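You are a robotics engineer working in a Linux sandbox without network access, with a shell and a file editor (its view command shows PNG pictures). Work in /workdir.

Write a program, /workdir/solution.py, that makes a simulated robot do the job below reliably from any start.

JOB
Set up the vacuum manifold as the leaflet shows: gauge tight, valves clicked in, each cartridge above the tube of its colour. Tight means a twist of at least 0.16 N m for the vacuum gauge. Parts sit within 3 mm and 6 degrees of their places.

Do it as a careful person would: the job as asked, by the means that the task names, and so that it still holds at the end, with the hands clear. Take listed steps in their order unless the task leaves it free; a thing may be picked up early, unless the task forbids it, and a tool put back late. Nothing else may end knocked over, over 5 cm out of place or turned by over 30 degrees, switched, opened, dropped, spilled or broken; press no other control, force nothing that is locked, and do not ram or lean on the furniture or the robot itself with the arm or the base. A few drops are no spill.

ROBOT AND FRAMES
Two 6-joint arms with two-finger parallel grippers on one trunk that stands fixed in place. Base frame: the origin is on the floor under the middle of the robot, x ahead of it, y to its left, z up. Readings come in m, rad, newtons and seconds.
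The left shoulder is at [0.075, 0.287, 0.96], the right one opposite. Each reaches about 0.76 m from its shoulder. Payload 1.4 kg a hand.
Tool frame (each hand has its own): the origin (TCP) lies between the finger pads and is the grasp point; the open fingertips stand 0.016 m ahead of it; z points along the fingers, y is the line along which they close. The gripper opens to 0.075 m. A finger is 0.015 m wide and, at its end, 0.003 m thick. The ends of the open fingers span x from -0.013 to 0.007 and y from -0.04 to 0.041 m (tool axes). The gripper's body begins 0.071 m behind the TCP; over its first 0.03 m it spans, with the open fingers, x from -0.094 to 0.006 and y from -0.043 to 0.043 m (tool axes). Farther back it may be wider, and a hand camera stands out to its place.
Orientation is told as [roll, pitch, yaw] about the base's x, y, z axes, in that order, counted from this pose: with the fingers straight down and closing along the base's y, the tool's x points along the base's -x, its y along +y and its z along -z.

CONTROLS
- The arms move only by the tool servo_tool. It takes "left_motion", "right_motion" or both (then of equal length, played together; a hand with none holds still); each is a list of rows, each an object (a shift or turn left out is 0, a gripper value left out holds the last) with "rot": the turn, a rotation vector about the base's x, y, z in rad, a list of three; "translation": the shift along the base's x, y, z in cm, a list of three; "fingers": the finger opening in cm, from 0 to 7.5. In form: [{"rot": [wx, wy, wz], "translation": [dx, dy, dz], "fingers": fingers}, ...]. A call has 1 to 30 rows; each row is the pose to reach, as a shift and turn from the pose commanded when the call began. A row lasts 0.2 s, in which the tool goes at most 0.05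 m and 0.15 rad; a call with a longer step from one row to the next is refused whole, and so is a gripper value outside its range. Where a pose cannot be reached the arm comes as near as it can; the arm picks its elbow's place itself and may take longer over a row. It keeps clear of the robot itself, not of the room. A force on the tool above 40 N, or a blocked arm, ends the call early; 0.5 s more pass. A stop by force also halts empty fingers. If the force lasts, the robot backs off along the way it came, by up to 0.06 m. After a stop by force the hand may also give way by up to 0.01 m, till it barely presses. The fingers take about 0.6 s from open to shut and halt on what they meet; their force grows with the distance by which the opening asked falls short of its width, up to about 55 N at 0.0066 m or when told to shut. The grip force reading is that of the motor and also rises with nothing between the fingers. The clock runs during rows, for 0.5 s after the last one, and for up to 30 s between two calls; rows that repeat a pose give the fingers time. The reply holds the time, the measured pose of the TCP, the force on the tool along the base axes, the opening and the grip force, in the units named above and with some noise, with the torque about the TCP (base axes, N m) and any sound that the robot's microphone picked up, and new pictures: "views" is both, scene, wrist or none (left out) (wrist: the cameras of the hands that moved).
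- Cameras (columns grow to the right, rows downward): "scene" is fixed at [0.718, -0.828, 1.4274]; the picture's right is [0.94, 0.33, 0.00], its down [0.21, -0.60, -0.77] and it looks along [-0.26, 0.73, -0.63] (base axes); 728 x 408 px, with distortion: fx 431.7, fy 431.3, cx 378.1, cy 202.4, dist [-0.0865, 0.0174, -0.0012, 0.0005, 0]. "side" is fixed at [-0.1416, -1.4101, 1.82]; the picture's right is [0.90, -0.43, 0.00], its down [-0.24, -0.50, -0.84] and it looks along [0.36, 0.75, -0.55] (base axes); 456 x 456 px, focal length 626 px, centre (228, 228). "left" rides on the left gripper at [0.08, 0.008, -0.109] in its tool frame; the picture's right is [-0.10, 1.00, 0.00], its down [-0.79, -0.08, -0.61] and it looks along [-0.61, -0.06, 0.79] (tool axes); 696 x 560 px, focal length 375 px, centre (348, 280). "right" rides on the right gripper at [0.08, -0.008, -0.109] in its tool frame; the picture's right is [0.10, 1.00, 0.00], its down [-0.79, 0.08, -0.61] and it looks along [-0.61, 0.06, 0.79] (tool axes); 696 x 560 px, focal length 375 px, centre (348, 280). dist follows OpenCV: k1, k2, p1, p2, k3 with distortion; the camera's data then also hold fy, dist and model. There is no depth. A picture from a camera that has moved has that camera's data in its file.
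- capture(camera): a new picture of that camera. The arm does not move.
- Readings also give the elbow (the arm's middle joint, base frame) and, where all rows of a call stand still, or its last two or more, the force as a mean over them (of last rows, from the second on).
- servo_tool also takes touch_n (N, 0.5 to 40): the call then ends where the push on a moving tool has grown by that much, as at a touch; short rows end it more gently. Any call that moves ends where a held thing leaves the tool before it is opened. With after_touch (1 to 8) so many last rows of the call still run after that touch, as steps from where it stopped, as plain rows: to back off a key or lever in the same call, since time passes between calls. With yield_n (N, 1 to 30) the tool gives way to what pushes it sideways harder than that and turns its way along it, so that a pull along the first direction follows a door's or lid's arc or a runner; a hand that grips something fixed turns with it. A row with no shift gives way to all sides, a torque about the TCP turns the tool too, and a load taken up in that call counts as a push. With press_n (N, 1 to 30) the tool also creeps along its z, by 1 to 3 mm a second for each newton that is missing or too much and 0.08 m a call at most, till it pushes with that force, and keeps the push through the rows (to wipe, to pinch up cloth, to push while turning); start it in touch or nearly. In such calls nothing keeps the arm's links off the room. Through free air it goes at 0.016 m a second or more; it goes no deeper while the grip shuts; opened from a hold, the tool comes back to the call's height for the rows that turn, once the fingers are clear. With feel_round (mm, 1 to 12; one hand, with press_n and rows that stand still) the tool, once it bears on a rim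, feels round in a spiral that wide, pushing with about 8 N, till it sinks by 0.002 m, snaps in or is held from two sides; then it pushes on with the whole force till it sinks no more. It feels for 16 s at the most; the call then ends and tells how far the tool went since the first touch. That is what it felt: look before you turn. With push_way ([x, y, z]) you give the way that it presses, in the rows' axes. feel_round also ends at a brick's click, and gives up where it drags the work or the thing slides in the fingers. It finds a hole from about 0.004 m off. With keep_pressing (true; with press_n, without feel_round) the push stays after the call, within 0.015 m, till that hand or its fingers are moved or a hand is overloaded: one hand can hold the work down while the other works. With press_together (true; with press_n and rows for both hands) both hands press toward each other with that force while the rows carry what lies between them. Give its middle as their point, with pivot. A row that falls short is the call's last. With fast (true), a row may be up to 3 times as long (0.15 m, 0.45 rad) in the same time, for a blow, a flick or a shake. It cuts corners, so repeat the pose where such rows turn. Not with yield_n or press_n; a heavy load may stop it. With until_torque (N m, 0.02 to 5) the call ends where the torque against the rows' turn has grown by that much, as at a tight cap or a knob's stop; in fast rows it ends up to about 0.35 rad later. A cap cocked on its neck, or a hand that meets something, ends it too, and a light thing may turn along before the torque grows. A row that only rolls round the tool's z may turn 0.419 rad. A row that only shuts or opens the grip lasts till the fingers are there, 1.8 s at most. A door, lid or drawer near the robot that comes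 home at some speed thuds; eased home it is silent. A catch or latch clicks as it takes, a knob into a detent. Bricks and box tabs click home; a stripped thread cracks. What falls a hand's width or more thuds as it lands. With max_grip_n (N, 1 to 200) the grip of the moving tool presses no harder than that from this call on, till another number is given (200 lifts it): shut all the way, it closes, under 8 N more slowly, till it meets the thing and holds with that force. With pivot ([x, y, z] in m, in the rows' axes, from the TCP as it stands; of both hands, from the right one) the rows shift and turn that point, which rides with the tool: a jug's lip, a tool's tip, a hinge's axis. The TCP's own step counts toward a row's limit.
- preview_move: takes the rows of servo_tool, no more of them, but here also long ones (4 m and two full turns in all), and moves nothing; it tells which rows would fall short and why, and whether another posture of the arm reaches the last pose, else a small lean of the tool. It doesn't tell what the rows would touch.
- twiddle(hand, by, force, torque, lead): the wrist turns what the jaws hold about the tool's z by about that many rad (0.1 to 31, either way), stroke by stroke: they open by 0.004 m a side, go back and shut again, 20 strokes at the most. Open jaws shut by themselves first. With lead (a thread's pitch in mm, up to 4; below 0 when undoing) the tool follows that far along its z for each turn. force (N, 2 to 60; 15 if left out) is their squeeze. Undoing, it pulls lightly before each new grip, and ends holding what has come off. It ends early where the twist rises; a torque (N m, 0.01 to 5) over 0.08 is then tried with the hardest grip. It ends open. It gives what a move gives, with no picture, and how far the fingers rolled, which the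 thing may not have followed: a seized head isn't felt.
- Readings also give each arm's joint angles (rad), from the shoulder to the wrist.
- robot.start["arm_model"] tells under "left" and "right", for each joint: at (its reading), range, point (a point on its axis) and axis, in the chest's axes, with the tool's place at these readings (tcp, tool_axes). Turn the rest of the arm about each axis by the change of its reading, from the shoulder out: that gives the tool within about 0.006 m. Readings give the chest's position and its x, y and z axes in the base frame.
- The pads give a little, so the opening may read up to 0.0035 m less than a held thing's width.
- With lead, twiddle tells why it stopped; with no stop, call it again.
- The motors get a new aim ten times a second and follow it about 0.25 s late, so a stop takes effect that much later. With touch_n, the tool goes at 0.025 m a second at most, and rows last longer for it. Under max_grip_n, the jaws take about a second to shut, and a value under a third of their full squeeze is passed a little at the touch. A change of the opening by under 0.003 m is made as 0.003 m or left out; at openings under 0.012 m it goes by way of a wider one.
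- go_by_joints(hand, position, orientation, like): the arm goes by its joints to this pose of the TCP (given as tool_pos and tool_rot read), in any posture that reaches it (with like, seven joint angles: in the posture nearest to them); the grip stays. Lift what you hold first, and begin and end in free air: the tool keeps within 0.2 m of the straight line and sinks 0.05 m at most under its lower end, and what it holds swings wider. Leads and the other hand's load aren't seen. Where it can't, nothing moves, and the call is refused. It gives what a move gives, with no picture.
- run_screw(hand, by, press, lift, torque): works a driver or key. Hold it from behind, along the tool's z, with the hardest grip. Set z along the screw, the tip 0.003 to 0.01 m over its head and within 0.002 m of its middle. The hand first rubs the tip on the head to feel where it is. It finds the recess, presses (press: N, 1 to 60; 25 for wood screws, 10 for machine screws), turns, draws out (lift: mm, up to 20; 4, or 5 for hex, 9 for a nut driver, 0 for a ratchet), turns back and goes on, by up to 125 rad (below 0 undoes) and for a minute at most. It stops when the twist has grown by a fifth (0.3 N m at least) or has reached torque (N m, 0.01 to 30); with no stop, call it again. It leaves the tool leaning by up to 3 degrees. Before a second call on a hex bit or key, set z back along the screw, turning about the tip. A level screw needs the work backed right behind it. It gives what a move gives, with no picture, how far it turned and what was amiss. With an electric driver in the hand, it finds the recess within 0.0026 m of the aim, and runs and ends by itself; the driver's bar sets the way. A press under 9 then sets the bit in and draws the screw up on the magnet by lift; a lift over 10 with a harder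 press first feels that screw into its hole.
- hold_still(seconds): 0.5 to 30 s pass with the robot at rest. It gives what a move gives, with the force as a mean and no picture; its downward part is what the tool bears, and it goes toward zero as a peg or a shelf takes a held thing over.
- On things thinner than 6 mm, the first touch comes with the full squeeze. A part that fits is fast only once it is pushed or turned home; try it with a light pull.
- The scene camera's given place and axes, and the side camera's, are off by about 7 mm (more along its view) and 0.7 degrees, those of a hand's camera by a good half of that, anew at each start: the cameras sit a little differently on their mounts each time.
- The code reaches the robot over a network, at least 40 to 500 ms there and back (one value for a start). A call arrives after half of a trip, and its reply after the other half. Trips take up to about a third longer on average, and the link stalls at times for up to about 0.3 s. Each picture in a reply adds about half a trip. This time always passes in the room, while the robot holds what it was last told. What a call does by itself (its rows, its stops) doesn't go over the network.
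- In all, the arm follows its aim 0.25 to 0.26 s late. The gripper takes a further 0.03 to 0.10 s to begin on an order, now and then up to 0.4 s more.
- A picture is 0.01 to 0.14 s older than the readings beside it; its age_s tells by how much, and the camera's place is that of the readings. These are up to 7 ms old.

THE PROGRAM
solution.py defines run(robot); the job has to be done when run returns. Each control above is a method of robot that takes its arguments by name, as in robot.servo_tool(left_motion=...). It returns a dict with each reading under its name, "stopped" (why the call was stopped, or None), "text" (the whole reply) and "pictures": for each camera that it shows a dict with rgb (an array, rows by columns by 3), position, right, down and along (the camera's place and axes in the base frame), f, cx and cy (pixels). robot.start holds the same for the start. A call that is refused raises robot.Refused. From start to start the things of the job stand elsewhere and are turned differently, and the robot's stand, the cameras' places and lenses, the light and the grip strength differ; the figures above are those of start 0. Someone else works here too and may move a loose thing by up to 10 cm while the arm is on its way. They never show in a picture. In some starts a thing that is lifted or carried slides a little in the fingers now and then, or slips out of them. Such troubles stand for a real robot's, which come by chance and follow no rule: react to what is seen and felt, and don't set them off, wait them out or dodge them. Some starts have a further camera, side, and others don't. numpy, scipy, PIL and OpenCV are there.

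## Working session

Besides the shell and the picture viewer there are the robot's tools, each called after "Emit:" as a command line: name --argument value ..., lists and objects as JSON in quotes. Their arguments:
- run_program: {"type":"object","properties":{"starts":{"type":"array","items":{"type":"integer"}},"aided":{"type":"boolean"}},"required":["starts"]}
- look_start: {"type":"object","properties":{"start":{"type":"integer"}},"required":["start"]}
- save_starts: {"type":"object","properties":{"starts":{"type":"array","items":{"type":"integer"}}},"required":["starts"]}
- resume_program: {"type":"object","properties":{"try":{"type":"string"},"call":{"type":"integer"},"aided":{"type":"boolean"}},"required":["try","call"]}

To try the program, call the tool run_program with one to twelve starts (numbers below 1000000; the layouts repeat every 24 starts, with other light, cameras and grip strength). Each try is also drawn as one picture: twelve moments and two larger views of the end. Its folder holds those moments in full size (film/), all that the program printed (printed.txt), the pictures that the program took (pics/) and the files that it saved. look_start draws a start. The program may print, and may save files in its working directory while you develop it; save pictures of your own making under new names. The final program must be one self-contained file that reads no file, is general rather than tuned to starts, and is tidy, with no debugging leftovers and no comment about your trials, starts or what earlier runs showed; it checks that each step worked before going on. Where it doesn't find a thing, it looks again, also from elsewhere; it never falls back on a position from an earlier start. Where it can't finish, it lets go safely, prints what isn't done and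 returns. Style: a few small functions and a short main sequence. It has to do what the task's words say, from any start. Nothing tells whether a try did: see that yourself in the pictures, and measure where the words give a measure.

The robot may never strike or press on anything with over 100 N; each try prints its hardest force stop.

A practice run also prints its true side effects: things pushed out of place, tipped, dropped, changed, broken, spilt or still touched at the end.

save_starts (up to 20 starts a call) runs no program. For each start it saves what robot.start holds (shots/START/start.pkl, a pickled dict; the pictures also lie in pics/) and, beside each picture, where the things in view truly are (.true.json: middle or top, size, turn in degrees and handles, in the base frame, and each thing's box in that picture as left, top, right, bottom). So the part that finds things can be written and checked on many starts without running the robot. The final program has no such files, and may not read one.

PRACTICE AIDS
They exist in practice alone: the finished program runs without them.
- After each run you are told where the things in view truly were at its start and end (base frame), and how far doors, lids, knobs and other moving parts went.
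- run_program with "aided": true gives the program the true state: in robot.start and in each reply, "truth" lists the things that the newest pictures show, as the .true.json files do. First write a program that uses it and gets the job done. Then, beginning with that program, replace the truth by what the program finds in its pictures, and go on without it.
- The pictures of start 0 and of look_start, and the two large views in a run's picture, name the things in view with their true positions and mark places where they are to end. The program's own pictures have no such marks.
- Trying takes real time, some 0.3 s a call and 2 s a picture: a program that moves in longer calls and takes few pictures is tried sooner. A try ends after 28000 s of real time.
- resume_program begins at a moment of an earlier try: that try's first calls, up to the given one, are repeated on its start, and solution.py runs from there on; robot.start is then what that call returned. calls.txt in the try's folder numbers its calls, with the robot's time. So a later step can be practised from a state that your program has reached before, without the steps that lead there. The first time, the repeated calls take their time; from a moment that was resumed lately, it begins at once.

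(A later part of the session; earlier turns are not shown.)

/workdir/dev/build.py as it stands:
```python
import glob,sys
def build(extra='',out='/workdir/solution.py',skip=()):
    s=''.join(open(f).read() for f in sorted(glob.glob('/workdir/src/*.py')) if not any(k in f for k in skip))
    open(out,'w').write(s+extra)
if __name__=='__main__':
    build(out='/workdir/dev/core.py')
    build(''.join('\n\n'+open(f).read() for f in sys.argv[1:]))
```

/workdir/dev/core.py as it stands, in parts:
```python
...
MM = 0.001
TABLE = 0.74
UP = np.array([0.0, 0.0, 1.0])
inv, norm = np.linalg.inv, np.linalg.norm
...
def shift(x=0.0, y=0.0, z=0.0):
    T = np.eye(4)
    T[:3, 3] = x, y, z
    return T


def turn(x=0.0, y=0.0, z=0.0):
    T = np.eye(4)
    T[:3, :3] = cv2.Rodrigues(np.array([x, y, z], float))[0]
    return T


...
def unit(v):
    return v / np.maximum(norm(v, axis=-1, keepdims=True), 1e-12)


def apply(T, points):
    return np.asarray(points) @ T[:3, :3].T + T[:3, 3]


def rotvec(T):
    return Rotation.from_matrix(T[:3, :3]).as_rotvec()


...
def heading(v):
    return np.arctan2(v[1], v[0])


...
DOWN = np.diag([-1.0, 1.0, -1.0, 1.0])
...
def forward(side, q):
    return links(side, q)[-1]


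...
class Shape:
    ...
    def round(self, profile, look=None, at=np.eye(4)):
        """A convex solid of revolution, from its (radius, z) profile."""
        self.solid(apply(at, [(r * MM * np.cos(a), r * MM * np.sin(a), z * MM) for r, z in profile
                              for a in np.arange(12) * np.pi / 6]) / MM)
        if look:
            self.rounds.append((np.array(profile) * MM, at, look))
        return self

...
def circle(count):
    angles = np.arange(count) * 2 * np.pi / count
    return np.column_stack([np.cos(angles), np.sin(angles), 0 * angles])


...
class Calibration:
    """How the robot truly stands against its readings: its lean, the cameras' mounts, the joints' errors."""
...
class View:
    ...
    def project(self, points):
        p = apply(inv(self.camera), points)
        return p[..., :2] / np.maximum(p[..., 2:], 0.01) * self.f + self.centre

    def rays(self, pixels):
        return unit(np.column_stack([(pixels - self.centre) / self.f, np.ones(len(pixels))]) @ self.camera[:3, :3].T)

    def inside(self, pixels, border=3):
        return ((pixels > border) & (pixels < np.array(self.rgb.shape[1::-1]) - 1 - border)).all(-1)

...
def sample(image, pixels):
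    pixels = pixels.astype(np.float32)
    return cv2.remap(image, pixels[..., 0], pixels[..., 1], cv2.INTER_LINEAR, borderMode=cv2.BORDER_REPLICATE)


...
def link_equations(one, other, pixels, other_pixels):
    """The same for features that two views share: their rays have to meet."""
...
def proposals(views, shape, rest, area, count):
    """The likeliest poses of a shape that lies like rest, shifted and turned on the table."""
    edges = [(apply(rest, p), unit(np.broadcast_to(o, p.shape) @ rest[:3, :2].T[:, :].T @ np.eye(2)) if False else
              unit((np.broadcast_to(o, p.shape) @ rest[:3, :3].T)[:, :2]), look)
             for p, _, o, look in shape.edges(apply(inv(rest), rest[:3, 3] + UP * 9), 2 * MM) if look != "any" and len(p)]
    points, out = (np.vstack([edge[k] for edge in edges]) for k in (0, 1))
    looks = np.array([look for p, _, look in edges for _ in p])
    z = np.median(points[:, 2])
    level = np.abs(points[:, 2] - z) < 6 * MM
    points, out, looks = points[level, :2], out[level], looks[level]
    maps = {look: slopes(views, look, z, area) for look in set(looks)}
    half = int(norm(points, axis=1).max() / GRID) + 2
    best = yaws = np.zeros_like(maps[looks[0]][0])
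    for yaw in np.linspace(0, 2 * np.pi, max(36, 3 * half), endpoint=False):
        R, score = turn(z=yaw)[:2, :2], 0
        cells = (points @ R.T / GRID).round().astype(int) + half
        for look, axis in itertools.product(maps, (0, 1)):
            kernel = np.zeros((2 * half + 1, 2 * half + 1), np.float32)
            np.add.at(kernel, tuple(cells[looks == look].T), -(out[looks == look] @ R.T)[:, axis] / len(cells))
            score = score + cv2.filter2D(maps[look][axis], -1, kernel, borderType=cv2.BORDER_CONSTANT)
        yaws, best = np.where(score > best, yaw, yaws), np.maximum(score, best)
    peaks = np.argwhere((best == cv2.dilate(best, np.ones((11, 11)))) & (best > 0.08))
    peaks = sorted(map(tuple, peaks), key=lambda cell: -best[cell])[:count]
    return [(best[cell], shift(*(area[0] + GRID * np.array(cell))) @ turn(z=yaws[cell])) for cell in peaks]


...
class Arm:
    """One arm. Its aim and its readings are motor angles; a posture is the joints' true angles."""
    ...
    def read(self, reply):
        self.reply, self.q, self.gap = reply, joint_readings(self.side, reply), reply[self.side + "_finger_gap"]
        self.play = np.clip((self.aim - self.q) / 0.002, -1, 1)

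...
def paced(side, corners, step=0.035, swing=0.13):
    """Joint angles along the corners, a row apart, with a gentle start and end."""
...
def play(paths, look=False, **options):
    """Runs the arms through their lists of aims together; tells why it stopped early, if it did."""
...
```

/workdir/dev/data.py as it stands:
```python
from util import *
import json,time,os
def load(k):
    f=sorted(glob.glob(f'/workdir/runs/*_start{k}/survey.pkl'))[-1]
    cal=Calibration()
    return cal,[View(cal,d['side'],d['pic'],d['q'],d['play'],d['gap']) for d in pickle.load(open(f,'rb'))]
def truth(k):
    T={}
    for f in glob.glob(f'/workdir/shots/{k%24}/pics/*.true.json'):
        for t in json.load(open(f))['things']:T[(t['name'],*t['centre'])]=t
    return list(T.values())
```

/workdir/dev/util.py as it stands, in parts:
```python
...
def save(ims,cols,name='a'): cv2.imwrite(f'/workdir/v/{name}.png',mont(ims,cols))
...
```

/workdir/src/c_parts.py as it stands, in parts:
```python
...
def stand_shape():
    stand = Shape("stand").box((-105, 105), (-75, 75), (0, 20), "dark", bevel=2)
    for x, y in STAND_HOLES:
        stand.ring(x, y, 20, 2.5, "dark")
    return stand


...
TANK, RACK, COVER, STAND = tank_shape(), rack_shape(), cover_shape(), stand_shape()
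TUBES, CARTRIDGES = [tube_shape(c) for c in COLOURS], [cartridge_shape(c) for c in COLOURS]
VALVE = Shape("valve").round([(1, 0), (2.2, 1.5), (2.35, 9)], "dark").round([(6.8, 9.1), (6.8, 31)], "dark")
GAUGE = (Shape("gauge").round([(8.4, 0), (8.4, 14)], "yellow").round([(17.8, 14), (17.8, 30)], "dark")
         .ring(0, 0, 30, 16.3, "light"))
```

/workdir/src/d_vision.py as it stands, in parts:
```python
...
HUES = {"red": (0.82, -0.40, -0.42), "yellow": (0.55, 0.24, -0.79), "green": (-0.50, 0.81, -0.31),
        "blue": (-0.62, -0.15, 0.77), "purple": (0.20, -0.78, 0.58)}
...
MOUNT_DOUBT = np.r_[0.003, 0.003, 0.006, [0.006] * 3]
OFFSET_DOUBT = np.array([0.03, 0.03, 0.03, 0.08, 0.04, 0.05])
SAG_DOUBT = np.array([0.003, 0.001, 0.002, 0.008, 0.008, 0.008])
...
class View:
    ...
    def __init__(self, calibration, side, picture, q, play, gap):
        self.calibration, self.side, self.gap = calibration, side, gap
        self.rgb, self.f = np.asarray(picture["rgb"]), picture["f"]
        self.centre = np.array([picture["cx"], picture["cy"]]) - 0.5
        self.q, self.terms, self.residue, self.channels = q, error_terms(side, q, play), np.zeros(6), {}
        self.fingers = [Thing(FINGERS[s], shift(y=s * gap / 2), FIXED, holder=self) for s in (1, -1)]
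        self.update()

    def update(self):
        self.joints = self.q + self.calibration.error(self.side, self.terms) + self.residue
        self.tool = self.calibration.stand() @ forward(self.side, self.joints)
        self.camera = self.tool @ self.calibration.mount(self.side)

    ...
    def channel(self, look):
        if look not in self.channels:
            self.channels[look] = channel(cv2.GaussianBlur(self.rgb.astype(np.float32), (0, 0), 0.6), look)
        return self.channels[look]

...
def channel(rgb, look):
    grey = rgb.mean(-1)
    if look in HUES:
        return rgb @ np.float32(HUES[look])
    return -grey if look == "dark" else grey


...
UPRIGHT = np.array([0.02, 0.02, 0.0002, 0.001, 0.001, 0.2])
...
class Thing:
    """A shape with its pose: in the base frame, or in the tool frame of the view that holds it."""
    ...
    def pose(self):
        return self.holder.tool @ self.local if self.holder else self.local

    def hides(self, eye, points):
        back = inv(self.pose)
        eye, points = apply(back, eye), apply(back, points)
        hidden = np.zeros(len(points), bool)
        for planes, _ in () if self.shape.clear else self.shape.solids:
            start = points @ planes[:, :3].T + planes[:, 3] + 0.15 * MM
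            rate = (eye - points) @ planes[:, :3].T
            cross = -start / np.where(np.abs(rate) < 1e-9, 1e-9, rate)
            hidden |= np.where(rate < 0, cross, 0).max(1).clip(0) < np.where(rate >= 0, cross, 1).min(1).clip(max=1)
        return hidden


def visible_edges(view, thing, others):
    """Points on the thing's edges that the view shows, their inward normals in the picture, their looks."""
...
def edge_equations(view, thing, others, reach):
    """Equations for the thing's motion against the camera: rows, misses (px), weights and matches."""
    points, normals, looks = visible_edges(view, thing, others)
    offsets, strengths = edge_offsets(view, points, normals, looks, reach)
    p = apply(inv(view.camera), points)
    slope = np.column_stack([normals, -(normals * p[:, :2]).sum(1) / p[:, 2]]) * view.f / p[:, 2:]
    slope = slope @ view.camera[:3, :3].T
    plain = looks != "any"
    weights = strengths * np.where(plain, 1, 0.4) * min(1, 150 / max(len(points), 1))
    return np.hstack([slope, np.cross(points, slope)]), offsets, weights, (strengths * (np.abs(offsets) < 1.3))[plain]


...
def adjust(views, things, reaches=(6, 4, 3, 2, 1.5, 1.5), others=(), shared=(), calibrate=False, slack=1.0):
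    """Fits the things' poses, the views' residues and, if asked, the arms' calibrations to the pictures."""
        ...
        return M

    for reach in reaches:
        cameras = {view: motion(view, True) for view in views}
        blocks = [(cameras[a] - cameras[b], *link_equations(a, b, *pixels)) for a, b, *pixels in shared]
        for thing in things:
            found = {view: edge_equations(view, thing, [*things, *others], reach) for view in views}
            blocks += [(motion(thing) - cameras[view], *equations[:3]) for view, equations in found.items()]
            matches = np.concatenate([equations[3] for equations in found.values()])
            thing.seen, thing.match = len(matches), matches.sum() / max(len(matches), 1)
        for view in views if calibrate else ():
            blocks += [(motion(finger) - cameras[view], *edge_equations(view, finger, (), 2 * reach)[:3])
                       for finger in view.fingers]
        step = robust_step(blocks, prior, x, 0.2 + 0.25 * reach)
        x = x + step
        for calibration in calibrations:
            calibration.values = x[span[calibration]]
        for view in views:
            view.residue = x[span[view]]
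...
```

```bash
cd /workdir; cat > src/d_vision2.py <<'E'


# ---------------------------------------------------------------- searching the table

BENCH = np.array([[0.2, -0.6], [0.76, 0.6]])


def slopes(views, looks, z, area, grid):
    """The mean gradient of each channel over the level plane z, as the views show it."""
    x, y = np.meshgrid(*(np.arange(a, b, grid, dtype=np.float32) for a, b in area.T), indexing="ij")
    totals, weight = {look: np.zeros((2, *x.shape), np.float32) for look in looks}, np.full(x.shape, 0.5, np.float32)
    for view in views:
        H = np.array([[view.f, 0, view.centre[0]], [0, view.f, view.centre[1]], [0, 0, 1]]) @ (
            inv(view.camera) @ shift(*area[0], z))[:3, [1, 0, 3]] * [grid, grid, 1]
        warp = dict(M=H, dsize=x.shape[::-1], flags=cv2.INTER_LINEAR | cv2.WARP_INVERSE_MAP)
        ex, ey, ez = (view.camera[:3, 3] - z * UP).astype(np.float32)
        shown = cv2.erode(cv2.warpPerspective(view.free, **warp), None, iterations=2) / (1 + ((x - ex) ** 2 + (y - ey) ** 2) / ez ** 2)
        if shown.any():
            rgb = cv2.GaussianBlur(cv2.warpPerspective(cv2.blur(view.rgb, (2, 2), anchor=(0, 0)), **warp).astype(np.float32), (0, 0), 0.7)
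            for look, total in totals.items():
                slope = np.array(np.gradient(channel(rgb, look))) / (channel(rgb, "light") + 20)
                total += shown * slope / np.sqrt((slope ** 2).sum(0) + 0.04 ** 2)
            weight += shown
    return {look: total / weight for look, total in totals.items()}


def top_outline(shape, rest):
    """The main level of the edges of a resting shape, seen from above: points, inward directions, looks."""
    edges = [(apply(rest, p), np.broadcast_to(-out, p.shape) @ rest[:3, :3].T, [look] * len(p))
             for p, _, out, look in shape.edges(apply(inv(rest), 9 * UP), 2 * MM) if look != "any" and len(p)]
    points, inward, looks = (np.concatenate(part) for part in zip(*edges))
    level = np.abs(points[:, 2] - np.median(points[:, 2])) < 12 * MM
    return points[level], unit(inward[level, :2]), looks[level]


def proposals(views, shape, rest, area, count):
    """The likeliest poses of a shape that lies like rest, shifted and turned on the table."""
    points, inward, looks = top_outline(shape, rest)
    size = norm(points[:, :2], axis=1).max()
    grid = max(size / 45, 1.5 * MM)
    maps, half = slopes(views, set(looks), np.median(points[:, 2]), area, grid), int(size / grid) + 2
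    best = yaws = np.zeros_like(maps[looks[0]][0])
    for yaw in np.linspace(0, 2 * np.pi, max(30, 3 * half), endpoint=False):
        R, score = turn(z=yaw)[:2, :2], 0
        cells = (points[:, :2] @ R.T / grid).round().astype(int) + half
        for look, axis in itertools.product(maps, (0, 1)):
            kernel = np.zeros((2 * half + 1, 2 * half + 1), np.float32)
            np.add.at(kernel, tuple(cells[looks == look].T), (inward[looks == look] @ R.T)[:, axis] / len(cells))
            score = score + cv2.filter2D(maps[look][axis], -1, kernel, borderType=cv2.BORDER_CONSTANT)
        yaws, best = np.where(score > best, yaw, yaws), np.maximum(score, best)
    peaks = np.argwhere((best == cv2.dilate(best, np.ones((11, 11)))) & (best > 0.08))
    peaks = sorted(map(tuple, peaks), key=lambda cell: -best[cell])[:count]
    return [(best[cell], shift(*(area[0] + grid * np.array(cell))) @ turn(z=yaws[cell])) for cell in peaks]
E
sed -i 's/(0, 20), "dark", bevel=2/(0, 20), "any", bevel=2/' src/c_parts.py
python3 - <<'E'
s=open('/workdir/src/d_vision.py').read()
s=s.replace('''    grey = rgb.mean(-1)
    if look in HUES:
        return rgb @ np.float32(HUES[look])
    return -grey if look == "dark" else grey
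''','''    return cv2.transform(rgb, np.array([HUES.get(look, [-1 / 3 if look == "dark" else 1 / 3] * 3)]))
''')
open('/workdir/src/d_vision.py','w').write(s)
E
python3 dev/build.py; cd dev; cat > t.py <<'E'
from data import *
flat=shift(z=TABLE)
def lying(L,r):return shift(-L/2,0,TABLE+r)@turn(y=np.pi/2)
for k in range(4):
    cal,V,sh=pickle.load(open(f'/tmp/c{k}.pkl','rb'));tr=truth(k)
    for s,r,n in((COVER,flat,2),(RACK,flat,2),(STAND,flat,2),(TANK,flat,2),(GAUGE,flat,2),(CARTRIDGES[1],lying(.073,.008),2),(CARTRIDGES[4],lying(.073,.008),2),(VALVE,lying(.031,.007),8)):
        t0=time.process_time();P=proposals(V,s,r,BENCH,n)
        print(s.name,round(time.process_time()-t0,1),*[(round(float(a),2),T[:2,3].round(2).tolist(),round(np.degrees(heading(T[:3,0])))) for a,T in P])
E
OMP_NUM_THREADS=1 python3 t.py
```

```text
cover 4.1 (0.8, [0.46, 0.28], 176) (0.38, [0.35, 0.29], -5)
rack 2.9 (0.75, [0.4, -0.04], -82) (0.54, [0.4, -0.06], -82)
stand 5.5 (0.32, [0.51, -0.29], -89) (0.27, [0.51, -0.25], -89)
tank 2.0 (0.71, [0.52, 0.01], -89) (0.47, [0.47, -0.19], 61)
gauge 3.8 (0.13, [0.37, -0.57], 166) (0.13, [0.66, 0.09], 55)
yellow cartridge 9.1 (0.66, [0.47, -0.45], -107) (0.61, [0.63, -0.31], -22)
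purple cartridge 8.9 (0.65, [0.39, -0.33], -116) (0.53, [0.47, -0.45], -107)
valve 1.9 (0.58, [0.46, -0.47], 74) (0.52, [0.38, -0.34], -120) (0.51, [0.6, -0.19], -102) (0.51, [0.6, -0.2], 74) (0.5, [0.32, 0.49], 175) (0.49, [0.34, 0.49], 175) (0.49, [0.38, -0.33], -111) (0.49, [0.37, -0.35], 74)
cover 3.8 (0.85, [0.53, 0.33], -77) (0.29, [0.3, -0.29], 92)
rack 2.3 (0.74, [0.33, 0.05], -82) (0.56, [0.32, 0.08], -82)
stand 4.3 (0.66, [0.45, -0.29], -89) (0.56, [0.45, -0.33], -89)
tank 1.8 (0.77, [0.46, 0.01], 92) (0.47, [0.45, 0.24], 94)
gauge 4.0 (0.19, [0.31, 0.29], 111) (0.18, [0.32, -0.57], -18)
yellow cartridge 10.4 (0.63, [0.35, -0.39], 89) (0.45, [0.34, -0.29], 4)
purple cartridge 9.0 (0.48, [0.55, -0.24], 67) (0.38, [0.34, -0.19], 62)
valve 2.3 (0.59, [0.33, -0.25], 175) (0.58, [0.35, -0.45], 129) (0.55, [0.55, -0.22], -111) (0.55, [0.55, -0.23], 74) (0.53, [0.34, 0.49], 175) (0.53, [0.57, -0.19], -46) (0.53, [0.38, 0.49], 175) (0.53, [0.36, 0.49], 175)
cover 3.4 (0.75, [0.51, 0.42], -156) (0.48, [0.54, 0.44], 26)
rack 2.3 (0.77, [0.34, 0.07], 92) (0.55, [0.28, 0.07], -92)
stand 4.4 (0.63, [0.42, -0.27], -77) (0.54, [0.42, -0.31], -77)
tank 2.2 (0.69, [0.46, 0.08], 87) (0.47, [0.44, -0.2], -169)
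gauge 4.1 (0.12, [0.37, 0.26], -65) (0.12, [0.38, 0.41], 138)
yellow cartridge 11.2 (0.66, [0.58, 0.02], -31) (0.62, [0.56, -0.13], 98)
purple cartridge 8.7 (0.55, [0.5, -0.39], 58) (0.54, [0.58, 0.02], -36)
valve 2.2 (0.68, [0.27, 0.06], 102) (0.59, [0.32, -0.11], 46) (0.54, [0.53, -0.05], -129) (0.53, [0.49, -0.23], 102) (0.52, [0.5, -0.38], -120) (0.5, [0.56, -0.21], 46) (0.49, [0.55, -0.11], -92) (0.47, [0.59, 0.0], 148)
cover 3.7 (0.76, [0.5, 0.42], -169) (0.45, [0.46, 0.42], 10)
rack 2.6 (0.73, [0.39, 0.07], -84) (0.55, [0.39, 0.09], -84)
stand 4.4 (0.39, [0.53, -0.25], 89) (0.32, [0.53, -0.29], 89)
tank 2.2 (0.7, [0.5, 0.06], -89) (0.48, [0.57, 0.06], 92)
gauge 3.5 (0.11, [0.22, 0.35], 0) (0.1, [0.73, 0.07], -138)
yellow cartridge 8.7 (0.64, [0.64, -0.15], -102) (0.58, [0.65, -0.26], 36)
purple cartridge 8.3 (0.62, [0.44, -0.3], 98) (0.58, [0.38, -0.15], 9)
valve 1.9 (0.58, [0.62, -0.34], 74) (0.57, [0.62, -0.16], 74) (0.51, [0.61, -0.37], -92) (0.5, [0.45, -0.3], 102) (0.5, [0.31, 0.54], 175) (0.49, [0.55, -0.42], 111) (0.49, [0.43, -0.29], 102) (0.48, [0.61, -0.36], 55)/workdir/dev/core.py:218: RuntimeWarning: divide by zero encountered in scalar divide
  cosine = (r0 - nz / nr * (eye[2] - z0)) / np.hypot(eye[0], eye[1])
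```

```bash
cd /workdir; python3 - <<'E'
s=open('/workdir/src/d_vision.py').read()
s=s.replace('''    return cv2.transform(rgb, np.array([HUES.get(look, [-1 / 3 if look == "dark" else 1 / 3] * 3)]))
''','''    r, g, b = cv2.split(rgb)
    if look in HUES:
        along, across = (cv2.transform(rgb, np.array([way])) for way in (HUES[look], unit(np.cross(HUES[look], [1, 1, 1]))))
        return np.maximum(along - 1.1 * np.abs(across), 0)
    return cv2.min(cv2.min(r, g), b) - 2 * cv2.max(cv2.max(r, g), b) if look == "dark" else (r + g + b) / 3


def balanced(rgb):
    """The picture without its colour cast: most of what is bright in it is grey or white."""
    pixels = rgb[::4, ::4].reshape(-1, 3) + 1.0
    grey = pixels.mean(1, keepdims=True)
    cast = np.median((pixels / grey)[grey[:, 0] >= np.percentile(grey, 60)], axis=0)
    return cv2.transform(rgb, np.diag(1 / cast))
''')
s=s.replace('np.asarray(picture["rgb"]), picture["f"]','balanced(np.asarray(picture["rgb"])), picture["f"]')
s=s.replace('''    plain = looks != "any"
    weights = strengths * np.where(plain, 1, 0.4) * min(1, 150 / max(len(points), 1))
    return np.hstack([slope, np.cross(points, slope)]), offsets, weights, (strengths * (np.abs(offsets) < 1.3))[plain]
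''','''    weights = strengths * np.where(looks == "any", 0.4, 1) * min(1, 150 / max(len(points), 1))
    return np.hstack([slope, np.cross(points, slope)]), offsets, weights, strengths * (np.abs(offsets) < 1.3), looks
''')
s=s.replace('''            matches = np.concatenate([equations[3] for equations in found.values()])
            thing.seen, thing.match = len(matches), matches.sum() / max(len(matches), 1)
''','''            thing.rate(*(np.concatenate([equations[k] for equations in found.values()]) for k in (3, 4)))
''')
s=s.replace('''    def hides(self''','''    def rate(self, matches, looks):
        """Notes how much of its edges the pictures bear out; each look counts about alike."""
        counts = {look: np.sum(looks == look) for look in set(looks)}
        weights = np.array([1 / (counts[look] + 0.1 * len(looks)) for look in looks])
        self.seen, self.match = len(looks), weights @ matches / max(weights.sum(), 1e-9)

    def hides(self''')
s=s.replace("OFFSET_DOUBT = np.array([0.03, 0.03, 0.03, 0.08, 0.04, 0.05])","OFFSET_DOUBT = np.array([0.04, 0.02, 0.02, 0.08, 0.04, 0.04])")
open('/workdir/src/d_vision.py','w').write(s)
s=open('/workdir/src/b_shapes.py').read()
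s=s.replace("/ np.hypot(eye[0], eye[1])","/ max(np.hypot(eye[0], eye[1]), 1e-9)")
open('/workdir/src/b_shapes.py','w').write(s)
s=open('/workdir/src/c_parts.py').read()
s=s.replace('''.round([(17.8, 14), (17.8, 30)], "dark")''','''.round([(17.8, 14), (17.8, 29)], "dark")''')
open('/workdir/src/c_parts.py','w').write(s)
s=open('/workdir/src/d_vision2.py').read()
s=s.replace("apply(inv(rest), 9 * UP), 2 * MM)","apply(inv(rest), 9 * UP), 2 * MM)")
s=s.replace('''    level = np.abs(points[:, 2] - np.median(points[:, 2])) < 12 * MM
''','''    level = (np.abs(points[:, 2] - np.median(points[:, 2])) < 12 * MM) & ((looks != "dark") | (shape is not GAUGE))
''')
s=s.replace("grid = max(size / 45, 1.5 * MM)","grid = np.clip(size / 18, 1.5 * MM, 3 * MM)").replace("max(30, 3 * half)","max(30, 5 * half // 2)").replace("0.04 ** 2","0.06 ** 2")
s=s.replace("return [(best[cell], shift(*(area[0] + grid * np.array(cell))) @ turn(z=yaws[cell])) for cell in peaks]","return [(best[cell], shift(*(area[0] + grid * np.array(cell))) @ turn(z=yaws[cell])) for cell in peaks]")
open('/workdir/src/d_vision2.py','w').write(s)
E
python3 dev/build.py; cd dev; cat > t.py <<'E'
from data import *
flat=shift(z=TABLE)
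def lying(L,r):return shift(-L/2,0,TABLE+r)@turn(y=np.pi/2)
def bestviews(V,t,n,others=()):
    c=[(len(visible_edges(v,t,others)[0])/norm(v.camera[:3,3]-t.pose[:3,3]),i) for i,v in enumerate(V)]
    return [V[i] for k,i in sorted(c)[::-1][:n] if k>0]
for k in range(4):
    cal0,V0,sh=pickle.load(open(f'/tmp/c{k}.pkl','rb'));tr=truth(k)
    cal,V=load(k);cal.values=cal0.values
    for v,v0 in zip(V,V0):v.residue=v0.residue;v.update()
    sh=[(V[V0.index(a)],V[V0.index(b)],c,d) for a,b,c,d in sh]
    B=[]
    for s in(COVER,RACK,TANK):
        t0=time.process_time();P=proposals(V,s,flat,BENCH,1)[0][1]
        C=[Thing(s,P@turn(z=a)@flat,UPRIGHT*[1,1,50,20,20,1]) for a in(0,np.pi)]
        for t in C:adjust(bestviews(V,t,6),[t],(10,7,5,3,2),slack=.01)
        print(s.name,round(time.process_time()-t0,1),[(round(t.match,2),t.pose[:3,3].round(3).tolist()) for t in C]);B.append(max(C,key=lambda t:t.match))
    for t in B:t.local=shift(*t.local[:2,3],TABLE)@turn(z=heading(t.local[:3,0]));t.doubt=UPRIGHT
    t0=time.process_time();adjust(V,B,(14,10,7,5,3,2,1.5),shared=sh,calibrate=True);print(round(time.process_time()-t0,1),[round(t.match,2) for t in B],(cal.values.reshape(-1,6)[[0,2,6]]*1000).round(0).tolist())
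    for s,r,n in((STAND,flat,2),(GAUGE,flat,2),(CARTRIDGES[1],lying(.073,.008),2),(CARTRIDGES[4],lying(.073,.008),2),(VALVE,lying(.031,.007),8)):
        t0=time.process_time();P=proposals(V,s,r,BENCH,n)
        print(s.name,round(time.process_time()-t0,1),*[(round(float(a),2),T[:2,3].round(2).tolist(),round(np.degrees(heading(T[:3,0])))) for a,T in P])
    for v in V:v.channels={}
    pickle.dump((cal,V,sh,B),open(f'/tmp/d{k}.pkl','wb'))
E
OMP_NUM_THREADS=1 python3 t.py
```

```text
cover 4.3 [(np.float64(0.85), [0.458, 0.279, 0.737]), (np.float64(0.76), [0.458, 0.279, 0.737])]
rack 3.0 [(np.float64(0.75), [0.401, -0.037, 0.737]), (np.float64(0.75), [0.401, -0.037, 0.737])]
tank 2.0 [(np.float64(0.65), [0.52, 0.008, 0.733]), (np.float64(0.43), [0.521, 0.008, 0.733])]
6.8 [np.float64(0.91), np.float64(0.81), np.float64(0.71)] [[0.0, -0.0, 1.0, -3.0, -16.0, -0.0], [-18.0, 23.0, -13.0, -39.0, 1.0, 46.0], [13.0, 5.0, 8.0, -97.0, 2.0, -28.0]]
stand 1.5 (0.54, [0.5, -0.29], -89) (0.5, [0.5, -0.25], -89)
gauge 1.6 (0.81, [0.67, 0.3], 96) (0.38, [0.33, 0.25], 108)
yellow cartridge 2.3 (0.63, [0.62, -0.31], -22) (0.36, [0.6, -0.31], 166)
purple cartridge 2.1 (0.51, [0.38, -0.33], -115) (0.28, [0.36, -0.36], 65)
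valve 1.9 (0.57, [0.37, -0.28], 158) (0.54, [0.61, -0.41], -34) (0.53, [0.6, -0.35], 56) (0.52, [0.44, -0.47], 68) (0.5, [0.59, -0.19], -101) (0.47, [0.45, -0.45], -113) (0.46, [0.46, -0.43], -113) (0.43, [0.37, 0.5], 180)
cover 4.3 [(np.float64(0.78), [0.527, 0.332, 0.739]), (np.float64(0.69), [0.527, 0.331, 0.739])]
rack 2.7 [(np.float64(0.71), [0.33, 0.053, 0.742]), (np.float64(0.71), [0.33, 0.053, 0.742])]
tank 2.2 [(np.float64(0.42), [0.463, 0.008, 0.74]), (np.float64(0.63), [0.463, 0.008, 0.74])]
5.7 [np.float64(0.89), np.float64(0.86), np.float64(0.69)] [[0.0, 0.0, -2.0, -1.0, -19.0, -0.0], [-23.0, 7.0, 7.0, -24.0, -7.0, 45.0], [9.0, 3.0, -7.0, -54.0, -17.0, -14.0]]
stand 1.4 (0.55, [0.44, -0.29], -89) (0.49, [0.44, -0.25], -89)
gauge 1.6 (0.88, [0.29, 0.29], 24) (0.39, [0.51, 0.21], 60)
yellow cartridge 3.0 (0.55, [0.34, -0.4], 86) (0.31, [0.34, -0.36], -94)
purple cartridge 2.2 (0.37, [0.54, -0.25], 65) (0.22, [0.55, -0.22], -108)
valve 1.3 (0.54, [0.32, -0.25], 180) (0.54, [0.54, -0.22], -113) (0.49, [0.56, -0.2], -45) (0.45, [0.33, 0.49], 180) (0.45, [0.34, -0.46], 135) (0.44, [0.25, 0.49], -11) (0.43, [0.46, 0.36], -79) (0.43, [0.27, 0.49], 11)
cover 2.9 [(np.float64(0.8), [0.511, 0.425, 0.736]), (np.float64(0.73), [0.511, 0.425, 0.736])]
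rack 2.4 [(np.float64(0.76), [0.341, 0.07, 0.739]), (np.float64(0.76), [0.341, 0.07, 0.739])]
tank 2.1 [(np.float64(0.37), [0.459, 0.079, 0.735]), (np.float64(0.54), [0.459, 0.079, 0.736])]
6.0 [np.float64(0.83), np.float64(0.81), np.float64(0.64)] [[0.0, -0.0, -1.0, -3.0, -14.0, -0.0], [42.0, 2.0, -3.0, -56.0, -30.0, 12.0], [-72.0, -3.0, 25.0, 59.0, -30.0, 7.0]]
stand 1.3 (0.61, [0.41, -0.27], -76) (0.5, [0.42, -0.31], -76)
gauge 1.3 (0.88, [0.36, 0.27], 96) (0.41, [0.41, 0.34], 24)
yellow cartridge 2.2 (0.6, [0.56, -0.13], 94) (0.33, [0.55, -0.1], -86)
purple cartridge 2.7 (0.41, [0.53, -0.36], 115) (0.28, [0.52, -0.33], -65)
valve 1.5 (0.66, [0.26, 0.06], 101) (0.58, [0.32, -0.11], 45) (0.55, [0.55, -0.21], -124) (0.54, [0.52, -0.05], -135) (0.52, [0.54, -0.11], -79) (0.48, [0.55, -0.14], 101) (0.47, [0.55, -0.15], 101) (0.46, [0.49, -0.24], 101)
cover 3.8 [(np.float64(0.71), [0.496, 0.427, 0.737]), (np.float64(0.64), [0.496, 0.427, 0.737])]
rack 3.0 [(np.float64(0.66), [0.394, 0.067, 0.738]), (np.float64(0.66), [0.394, 0.067, 0.738])]
tank 2.6 [(np.float64(0.61), [0.509, 0.06, 0.735]), (np.float64(0.42), [0.509, 0.06, 0.735])]
6.2 [np.float64(0.89), np.float64(0.85), np.float64(0.7)] [[0.0, -0.0, 2.0, -1.0, -8.0, -0.0], [-7.0, 15.0, 4.0, 7.0, 33.0, -23.0], [17.0, 5.0, -4.0, -28.0, -1.0, -4.0]]
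stand 1.3 (0.57, [0.53, -0.25], 89) (0.53, [0.53, -0.21], 89)
gauge 1.7 (0.87, [0.6, 0.17], 24) (0.41, [0.38, 0.37], 60)
yellow cartridge 2.5 (0.55, [0.64, -0.15], -108) (0.35, [0.63, -0.18], 72)
purple cartridge 2.6 (0.5, [0.37, -0.15], 7) (0.29, [0.35, -0.16], -166)
valve 1.6 (0.57, [0.3, 0.01], 11) (0.56, [0.62, -0.33], -101) (0.54, [0.54, -0.42], 112) (0.52, [0.61, 0.01], -169) (0.52, [0.65, -0.35], 180) (0.52, [0.63, -0.14], -101) (0.52, [0.62, -0.06], -124) (0.52, [0.65, -0.24], -146)
```

```bash
cd /workdir; cat > dev/expD.py <<'E'
from core import *
np.set_printoptions(precision=2,suppress=True,linewidth=170)
def run(robot):
    cal=Calibration();L,R=Arm(robot,'left',cal),Arm(robot,'right',cal);arms=(L,R)
    rng=np.random.default_rng(0)
    def err(a,w):
        A,B=forward(a.side,a.q),forward(a.side,w);return np.r_[(A-B)[:3,3]*1000,rotvec(A@inv(B))*1000]
    res={}
    W=np.array([.5,1,-1,1,1,1])
    for base in([0.1,0.55,1.45,0.9,1.5,0.3],[0.2,0.5,1.9,-0.4,1.2,0.2]):
        base=np.array(base);play({a:paced(a.side,[a.aim,base]) for a in arms})
        for name in('d8','d12','d18','s10','s15','int'):
            for n in range(5):
                want={a:base+rng.normal(0,.008,6) for a in arms}
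                if name[0]=='d':
                    amp=int(name[1:])/1000
                    play({a:[want[a]+W*amp*f for f in(1,1,-.85,-.85,.7,.7,-.55,-.55,.4,.4,0)] for a in arms})
                elif name[0]=='s':
                    amp=int(name[1:])/1000
                    play({a:[want[a]+W*amp*f for f in np.linspace(1.6,.5,12)*(-1)**np.arange(12)]+[want[a]] for a in arms})
                else:
                    for it in range(4):
                        P={}
                        for a in arms:
                            e=want[a]-a.q;s=np.sign(e);lag=s*(a.aim-a.q)
                            P[a]=[np.where(np.abs(e)>.0007,want[a]+s*np.maximum(lag,.002),a.aim)]*2
                        play(P)
                        for a in arms:res.setdefault((round(base[3],1),'int%d'%it),[]).append(err(a,want[a]))
                    continue
                for a in arms:res.setdefault((round(base[3],1),name),[]).append(err(a,want[a]))
    for k,v in res.items():v=np.array(v);print(k,'rms',np.sqrt((v**2).mean(0)),'mean',v.mean(0)[:3])
    t=R.reply['t']
    T=forward('right',R.q+.01)
    r=robot.go_by_joints(hand='right',position=T[:3,3].tolist(),orientation=Rotation.from_matrix((T@DOWN)[:3,:3]).as_euler('xyz').tolist(),like=np.insert(R.q,2,0).tolist())
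    R.aim=R.q+.01;R.read(r);print('gbj',r['t']-t,(R.aim-R.q)*1000)
    play({R:[R.aim+W*.03*f for f in(1,1,-.85,-.85,.6,.6,-.4,-.4,.2,.2,0)]});print((R.aim-R.q)*1000)
E
sed -i 's/expC/expD/' solution.py
```

```text
(no output)
```

Emit:
run_program --starts '[0,2]' --aided true

```text
start 0: the program crashed; ended at 0 s after 0 calls; force stops 0; side effects: none; picture: runs/008_start0/film.png
truly, at the start (base frame, m): collection rack middle [0.39, -0.043, 0.786], turned -83.0 degrees; manifold cover middle [0.453, 0.272, 0.765], turned 175.0 degrees; collection tube middle [0.496, -0.339, 0.783], turned -90.0 degrees; sorbent cartridge middle [0.452, -0.46, 0.748], turned -20.0 degrees; collection tube middle [0.497, -0.219, 0.783], turned -90.0 degrees; sorbent cartridge middle [0.615, -0.321, 0.748], turned 68.0 degrees; collection tube middle [0.495, -0.379, 0.783], turned -90.0 degrees; sorbent cartridge middle [0.339, -0.234, 0.748], turned 109.0 degrees; collection tube middle [0.496, -0.259, 0.783], turned -90.0 degrees; sorbent cartridge middle [0.589, -0.218, 0.748], turned 165.0 degrees; collection tube middle [0.496, -0.299, 0.783], turned -90.0 degrees; sorbent cartridge middle [0.373, -0.335, 0.748], turned -28.0 degrees; vacuum gauge middle [0.675, 0.284, 0.755], turned 133.0 degrees; flow valve middle [0.609, -0.42, 0.747], turned 141.0 degrees; flow valve middle [0.37, -0.288, 0.747], turned -24.0 degrees; flow valve middle [0.515, -0.185, 0.747], turned -1.0 degrees
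truly, at the end (base frame, m): collection rack middle [0.39, -0.043, 0.786], turned -83.0 degrees; manifold cover middle [0.453, 0.272, 0.765], turned 175.0 degrees; collection tube middle [0.496, -0.339, 0.783], turned -90.0 degrees; sorbent cartridge middle [0.452, -0.46, 0.748], turned -20.0 degrees; collection tube middle [0.497, -0.219, 0.783], turned -90.0 degrees; sorbent cartridge middle [0.615, -0.321, 0.748], turned 68.0 degrees; collection tube middle [0.495, -0.379, 0.783], turned -90.0 degrees; sorbent cartridge middle [0.339, -0.234, 0.748], turned 109.0 degrees; collection tube middle [0.496, -0.259, 0.783], turned -90.0 degrees; sorbent cartridge middle [0.589, -0.218, 0.748], turned 165.0 degrees; collection tube middle [0.496, -0.299, 0.783], turned -90.0 degrees; sorbent cartridge middle [0.373, -0.335, 0.748], turned -28.0 degrees; vacuum gauge middle [0.675, 0.284, 0.755], turned 133.0 degrees; flow valve middle [0.609, -0.42, 0.747], turned 141.0 degrees; flow valve middle [0.37, -0.288, 0.747], turned -24.0 degrees; flow valve middle [0.515, -0.185, 0.747], turned -1.0 degrees
Traceback (most recent call last):
KeyError: 'run'

start 2: the program crashed; ended at 0 s after 0 calls; force stops 0; side effects: none; picture: runs/008_start2/film.png
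truly, at the start (base frame, m): collection rack middle [0.343, 0.085, 0.786], turned -86.0 degrees; manifold cover middle [0.495, 0.45, 0.765], turned -152.0 degrees; collection tube middle [0.448, -0.292, 0.783], turned -73.0 degrees; sorbent cartridge middle [0.585, 0.049, 0.748], turned 58.0 degrees; collection tube middle [0.414, -0.177, 0.783], turned -73.0 degrees; sorbent cartridge middle [0.576, -0.104, 0.748], turned -170.0 degrees; collection tube middle [0.459, -0.331, 0.783], turned -73.0 degrees; sorbent cartridge middle [0.266, -0.027, 0.748], turned 2.0 degrees; collection tube middle [0.425, -0.216, 0.783], turned -73.0 degrees; sorbent cartridge middle [0.527, -0.372, 0.748], turned 151.0 degrees; collection tube middle [0.437, -0.254, 0.783], turned -73.0 degrees; sorbent cartridge middle [0.565, -0.336, 0.748], turned -150.0 degrees; vacuum gauge middle [0.365, 0.283, 0.755], turned 142.0 degrees; flow valve middle [0.272, 0.069, 0.747], turned -76.0 degrees; flow valve middle [0.583, -0.184, 0.747], turned -127.0 degrees; flow valve middle [0.336, -0.093, 0.747], turned -133.0 degrees
truly, at the end (base frame, m): collection rack middle [0.343, 0.085, 0.786], turned -86.0 degrees; manifold cover middle [0.495, 0.45, 0.765], turned -152.0 degrees; collection tube middle [0.448, -0.292, 0.783], turned -73.0 degrees; sorbent cartridge middle [0.585, 0.049, 0.748], turned 58.0 degrees; collection tube middle [0.414, -0.177, 0.783], turned -73.0 degrees; sorbent cartridge middle [0.576, -0.104, 0.748], turned -170.0 degrees; collection tube middle [0.459, -0.331, 0.783], turned -73.0 degrees; sorbent cartridge middle [0.266, -0.027, 0.748], turned 2.0 degrees; collection tube middle [0.425, -0.216, 0.783], turned -73.0 degrees; sorbent cartridge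 middle [0.527, -0.372, 0.748], turned 151.0 degrees; collection tube middle [0.437, -0.254, 0.783], turned -73.0 degrees; sorbent cartridge middle [0.565, -0.336, 0.748], turned -150.0 degrees; vacuum gauge middle [0.365, 0.283, 0.755], turned 142.0 degrees; flow valve middle [0.272, 0.069, 0.747], turned -76.0 degrees; flow valve middle [0.583, -0.184, 0.747], turned -127.0 degrees; flow valve middle [0.336, -0.093, 0.747], turned -133.0 degrees
Traceback (most recent call last):
KeyError: 'run'
```

```bash
cd /workdir; cat > dev/build.py <<'E'
"""build.py: core.py only; build.py NAME: stub for dev/NAME.py; build.py final: solution.py"""
import glob,sys
s=''.join(open(f).read() for f in sorted(glob.glob('/workdir/src/*.py')))
open('/workdir/dev/core.py','w').write(s)
if sys.argv[1:]==['final']:open('/workdir/solution.py','w').write(s)
elif sys.argv[1:]:open('/workdir/solution.py','w').write(f"import sys;sys.path.insert(0,'/workdir/dev')\nfrom {sys.argv[1]} import run\n")
E
python3 dev/build.py expD
```

```text
(no output)
```

Emit:
run_program --starts '[2]' --aided true

```text
start 2: the program ran to its end; ended at 214 s after 94 calls; force stops 0; side effects: none; picture: runs/009_start2/film.png
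truly, at the start (base frame, m): collection rack middle [0.343, 0.085, 0.786], turned -86.0 degrees; manifold cover middle [0.495, 0.45, 0.765], turned -152.0 degrees; collection tube middle [0.448, -0.292, 0.783], turned -73.0 degrees; sorbent cartridge middle [0.585, 0.049, 0.748], turned 58.0 degrees; collection tube middle [0.414, -0.177, 0.783], turned -73.0 degrees; sorbent cartridge middle [0.576, -0.104, 0.748], turned -170.0 degrees; collection tube middle [0.459, -0.331, 0.783], turned -73.0 degrees; sorbent cartridge middle [0.266, -0.027, 0.748], turned 2.0 degrees; collection tube middle [0.425, -0.216, 0.783], turned -73.0 degrees; sorbent cartridge middle [0.527, -0.372, 0.748], turned 151.0 degrees; collection tube middle [0.437, -0.254, 0.783], turned -73.0 degrees; sorbent cartridge middle [0.565, -0.336, 0.748], turned -150.0 degrees; vacuum gauge middle [0.365, 0.283, 0.755], turned 142.0 degrees; flow valve middle [0.272, 0.069, 0.747], turned -76.0 degrees; flow valve middle [0.583, -0.184, 0.747], turned -127.0 degrees; flow valve middle [0.336, -0.093, 0.747], turned -133.0 degrees
truly, at the end (base frame, m): collection rack middle [0.343, 0.085, 0.786], turned -86.0 degrees; manifold cover middle [0.495, 0.45, 0.765], turned -152.0 degrees; collection tube middle [0.448, -0.292, 0.783], turned -73.0 degrees; sorbent cartridge middle [0.585, 0.049, 0.748], turned 58.0 degrees; collection tube middle [0.414, -0.177, 0.783], turned -73.0 degrees; sorbent cartridge middle [0.576, -0.104, 0.748], turned -170.0 degrees; collection tube middle [0.459, -0.331, 0.783], turned -73.0 degrees; sorbent cartridge middle [0.266, -0.027, 0.748], turned 2.0 degrees; collection tube middle [0.425, -0.216, 0.783], turned -73.0 degrees; sorbent cartridge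 middle [0.527, -0.372, 0.748], turned 151.0 degrees; collection tube middle [0.437, -0.254, 0.783], turned -73.0 degrees; sorbent cartridge middle [0.565, -0.336, 0.748], turned -150.0 degrees; vacuum gauge middle [0.365, 0.283, 0.755], turned 142.0 degrees; flow valve middle [0.272, 0.069, 0.747], turned -76.0 degrees; flow valve middle [0.583, -0.184, 0.747], turned -127.0 degrees; flow valve middle [0.336, -0.093, 0.747], turned -133.0 degrees
(np.float64(0.9), 'd8') rms [0.68 0.48 0.99 2.29 2.46 2.29] mean [-0.54  0.1  -0.7 ]
(np.float64(0.9), 'd12') rms [0.66 0.46 0.84 2.03 2.9  1.58] mean [-0.4   0.03 -0.4 ]
(np.float64(0.9), 'd18') rms [0.67 0.51 0.7  2.1  2.75 1.8 ] mean [-0.49  0.2  -0.28]
(np.float64(0.9), 's10') rms [0.63 0.27 0.63 0.87 1.41 1.86] mean [-0.56 -0.03 -0.53]
(np.float64(0.9), 's15') rms [0.64 0.35 0.8  1.28 2.14 2.72] mean [-0.26  0.21 -0.73]
(np.float64(0.9), 'int0') rms [0.7  0.59 1.65 2.11 5.   2.74] mean [ 0.1   0.1  -0.26]
(np.float64(0.9), 'int1') rms [0.5  0.56 1.47 1.26 3.42 2.18] mean [-0.21 -0.33 -0.53]
(np.float64(0.9), 'int2') rms [0.7  0.36 0.96 1.78 3.76 3.32] mean [-0.4  -0.01 -0.07]
(np.float64(0.9), 'int3') rms [0.78 0.67 0.58 2.13 3.02 2.6 ] mean [ 0.15 -0.03 -0.17]
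(np.float64(-0.4), 'd8') rms [0.4  0.97 1.38 2.42 3.33 2.62] mean [-0.06  0.25 -1.05]
(np.float64(-0.4), 'd12') rms [0.44 0.58 0.67 2.5  3.86 1.69] mean [-0.16  0.46 -0.18]
(np.float64(-0.4), 'd18') rms [0.61 0.55 0.45 1.5  2.39 1.87] mean [ 0.06  0.25 -0.26]
(np.float64(-0.4), 's10') rms [0.73 0.43 1.14 2.17 2.42 1.39] mean [-0.58  0.25 -1.  ]
(np.float64(-0.4), 's15') rms [0.76 0.61 1.18 2.87 2.77 2.69] mean [-0.39  0.49 -0.75]
(np.float64(-0.4), 'int0') rms [0.77 0.84 2.32 1.98 6.57 2.33] mean [-0.15  0.24 -0.65]
(np.float64(-0.4), 'int1') rms [0.66 0.63 0.77 1.51 3.91 1.8 ] mean [0.04 0.03 0.11]
(np.float64(-0.4), 'int2') rms [0.75 0.54 1.23 2.27 4.82 2.16] mean [-0.2  -0.33 -0.48]
(np.float64(-0.4), 'int3') rms [0.39 0.8  0.78 2.25 3.4  2.1 ] mean [-0.15  0.41 -0.16]
gbj 1.0 [2.69 5.82 1.58 7.27 0.14 0.95]
[ 0.08  0.87 -4.6   3.67 -0.11  1.  ]
```

```bash
cd /workdir/dev; cat > t.py <<'E'
from data import *
ims=[]
for k in range(4):
    cal,V,sh,B=pickle.load(open(f'/tmp/d{k}.pkl','rb'))
    P=[]
    for one,other,pa,pb in sh:
        a,b=one.rays(pa),other.rays(pb);base=other.camera[:3,3]-one.camera[:3,3];c=np.cross(a,b)
        d=(np.cross(base,b)*c).sum(1)/(c**2).sum(1);ok=(np.abs(link_equations(one,other,pa,pb)[1])<.7)&(norm(c,axis=1)>.1)&(d>.1)
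        P.append((one.camera[:3,3]+a*d[:,None])[ok])
    P=np.vstack(P)
    # ortho
    x,y=np.meshgrid(np.arange(.95,.15,-.0015),np.arange(.7,-.8,-.0015),indexing='ij');G=np.dstack([x,y,x*0+TABLE+.005]);S=[]
    for v in V:
        u=v.project(G);s=sample(v.rgb,u).astype(np.float32);s[~(v.inside(u)&(sample(v.free,u)>0))]=np.nan;S.append(s.astype(np.float16))
    im=np.nan_to_num(np.nanmedian(np.array(S),0)).astype(np.uint8)[...,::-1].copy()
    for p in P:
        if p[2]>.755:cv2.circle(im,(int((.7-p[1])/.0015),int((.95-p[0])/.0015)),2,cv2.applyColorMap(np.uint8([[min(255,(p[2]-.74)*900)]]),cv2.COLORMAP_JET)[0,0].tolist(),-1)
    ims.append(im)
    Q=P[(P[:,2]>.76)&(P[:,0]>.58)&(np.abs(P[:,1])<.35)];best=[]
    rng=np.random.default_rng(0)
    for i in range(300):
        s=Q[rng.choice(len(Q),3,replace=False)];n=unit(np.cross(s[1]-s[0],s[2]-s[0]));j=np.abs((Q-s[0])@n)<.003
        if j.sum()>np.sum(best):best=j;N=n
    I=Q[best];N=np.linalg.svd(I-I.mean(0))[2][2];N*=np.sign(N[2]);print(len(Q),len(I),N,I.min(0),I.max(0),'x at table',I.mean(0)[0]+(I.mean(0)[2]-TABLE)*N[2]/N[0],B[2].pose[:2,3],np.degrees(heading(B[2].pose[:3,0])))
save(ims,2)
E
python3 t.py 2>&1 | grep -v Warn
```

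```text
  im=np.nan_to_num(np.nanmedian(np.array(S),0)).astype(np.uint8)[...,::-1].copy()
489 463 [-0.8676  0.0042  0.4973] [ 0.6549 -0.183   0.7613] [0.7597 0.3036 0.9472] x at table 0.6433537424919331 [0.5104 0.0076] -89.04125113773229
314 314 [-0.8393  0.1744  0.5149] [ 0.5972 -0.1396  0.7628] [0.7526 0.2118 0.9403] x at table 0.6543409732503018 [0.4521 0.0065] -88.74258630443889
542 542 [-0.8719  0.022   0.4892] [ 0.6226 -0.1662  0.7611] [0.7419 0.2266 0.9527] x at table 0.6223005650533945 [0.4504 0.0794] -93.16070837668374
150 123 [-0.8701  0.0605  0.4892] [ 0.7172 -0.1936  0.7604] [0.7668 0.1357 0.8432] x at table 0.7116304154094854 [0.5033 0.06  ] -88.86746960893012
```

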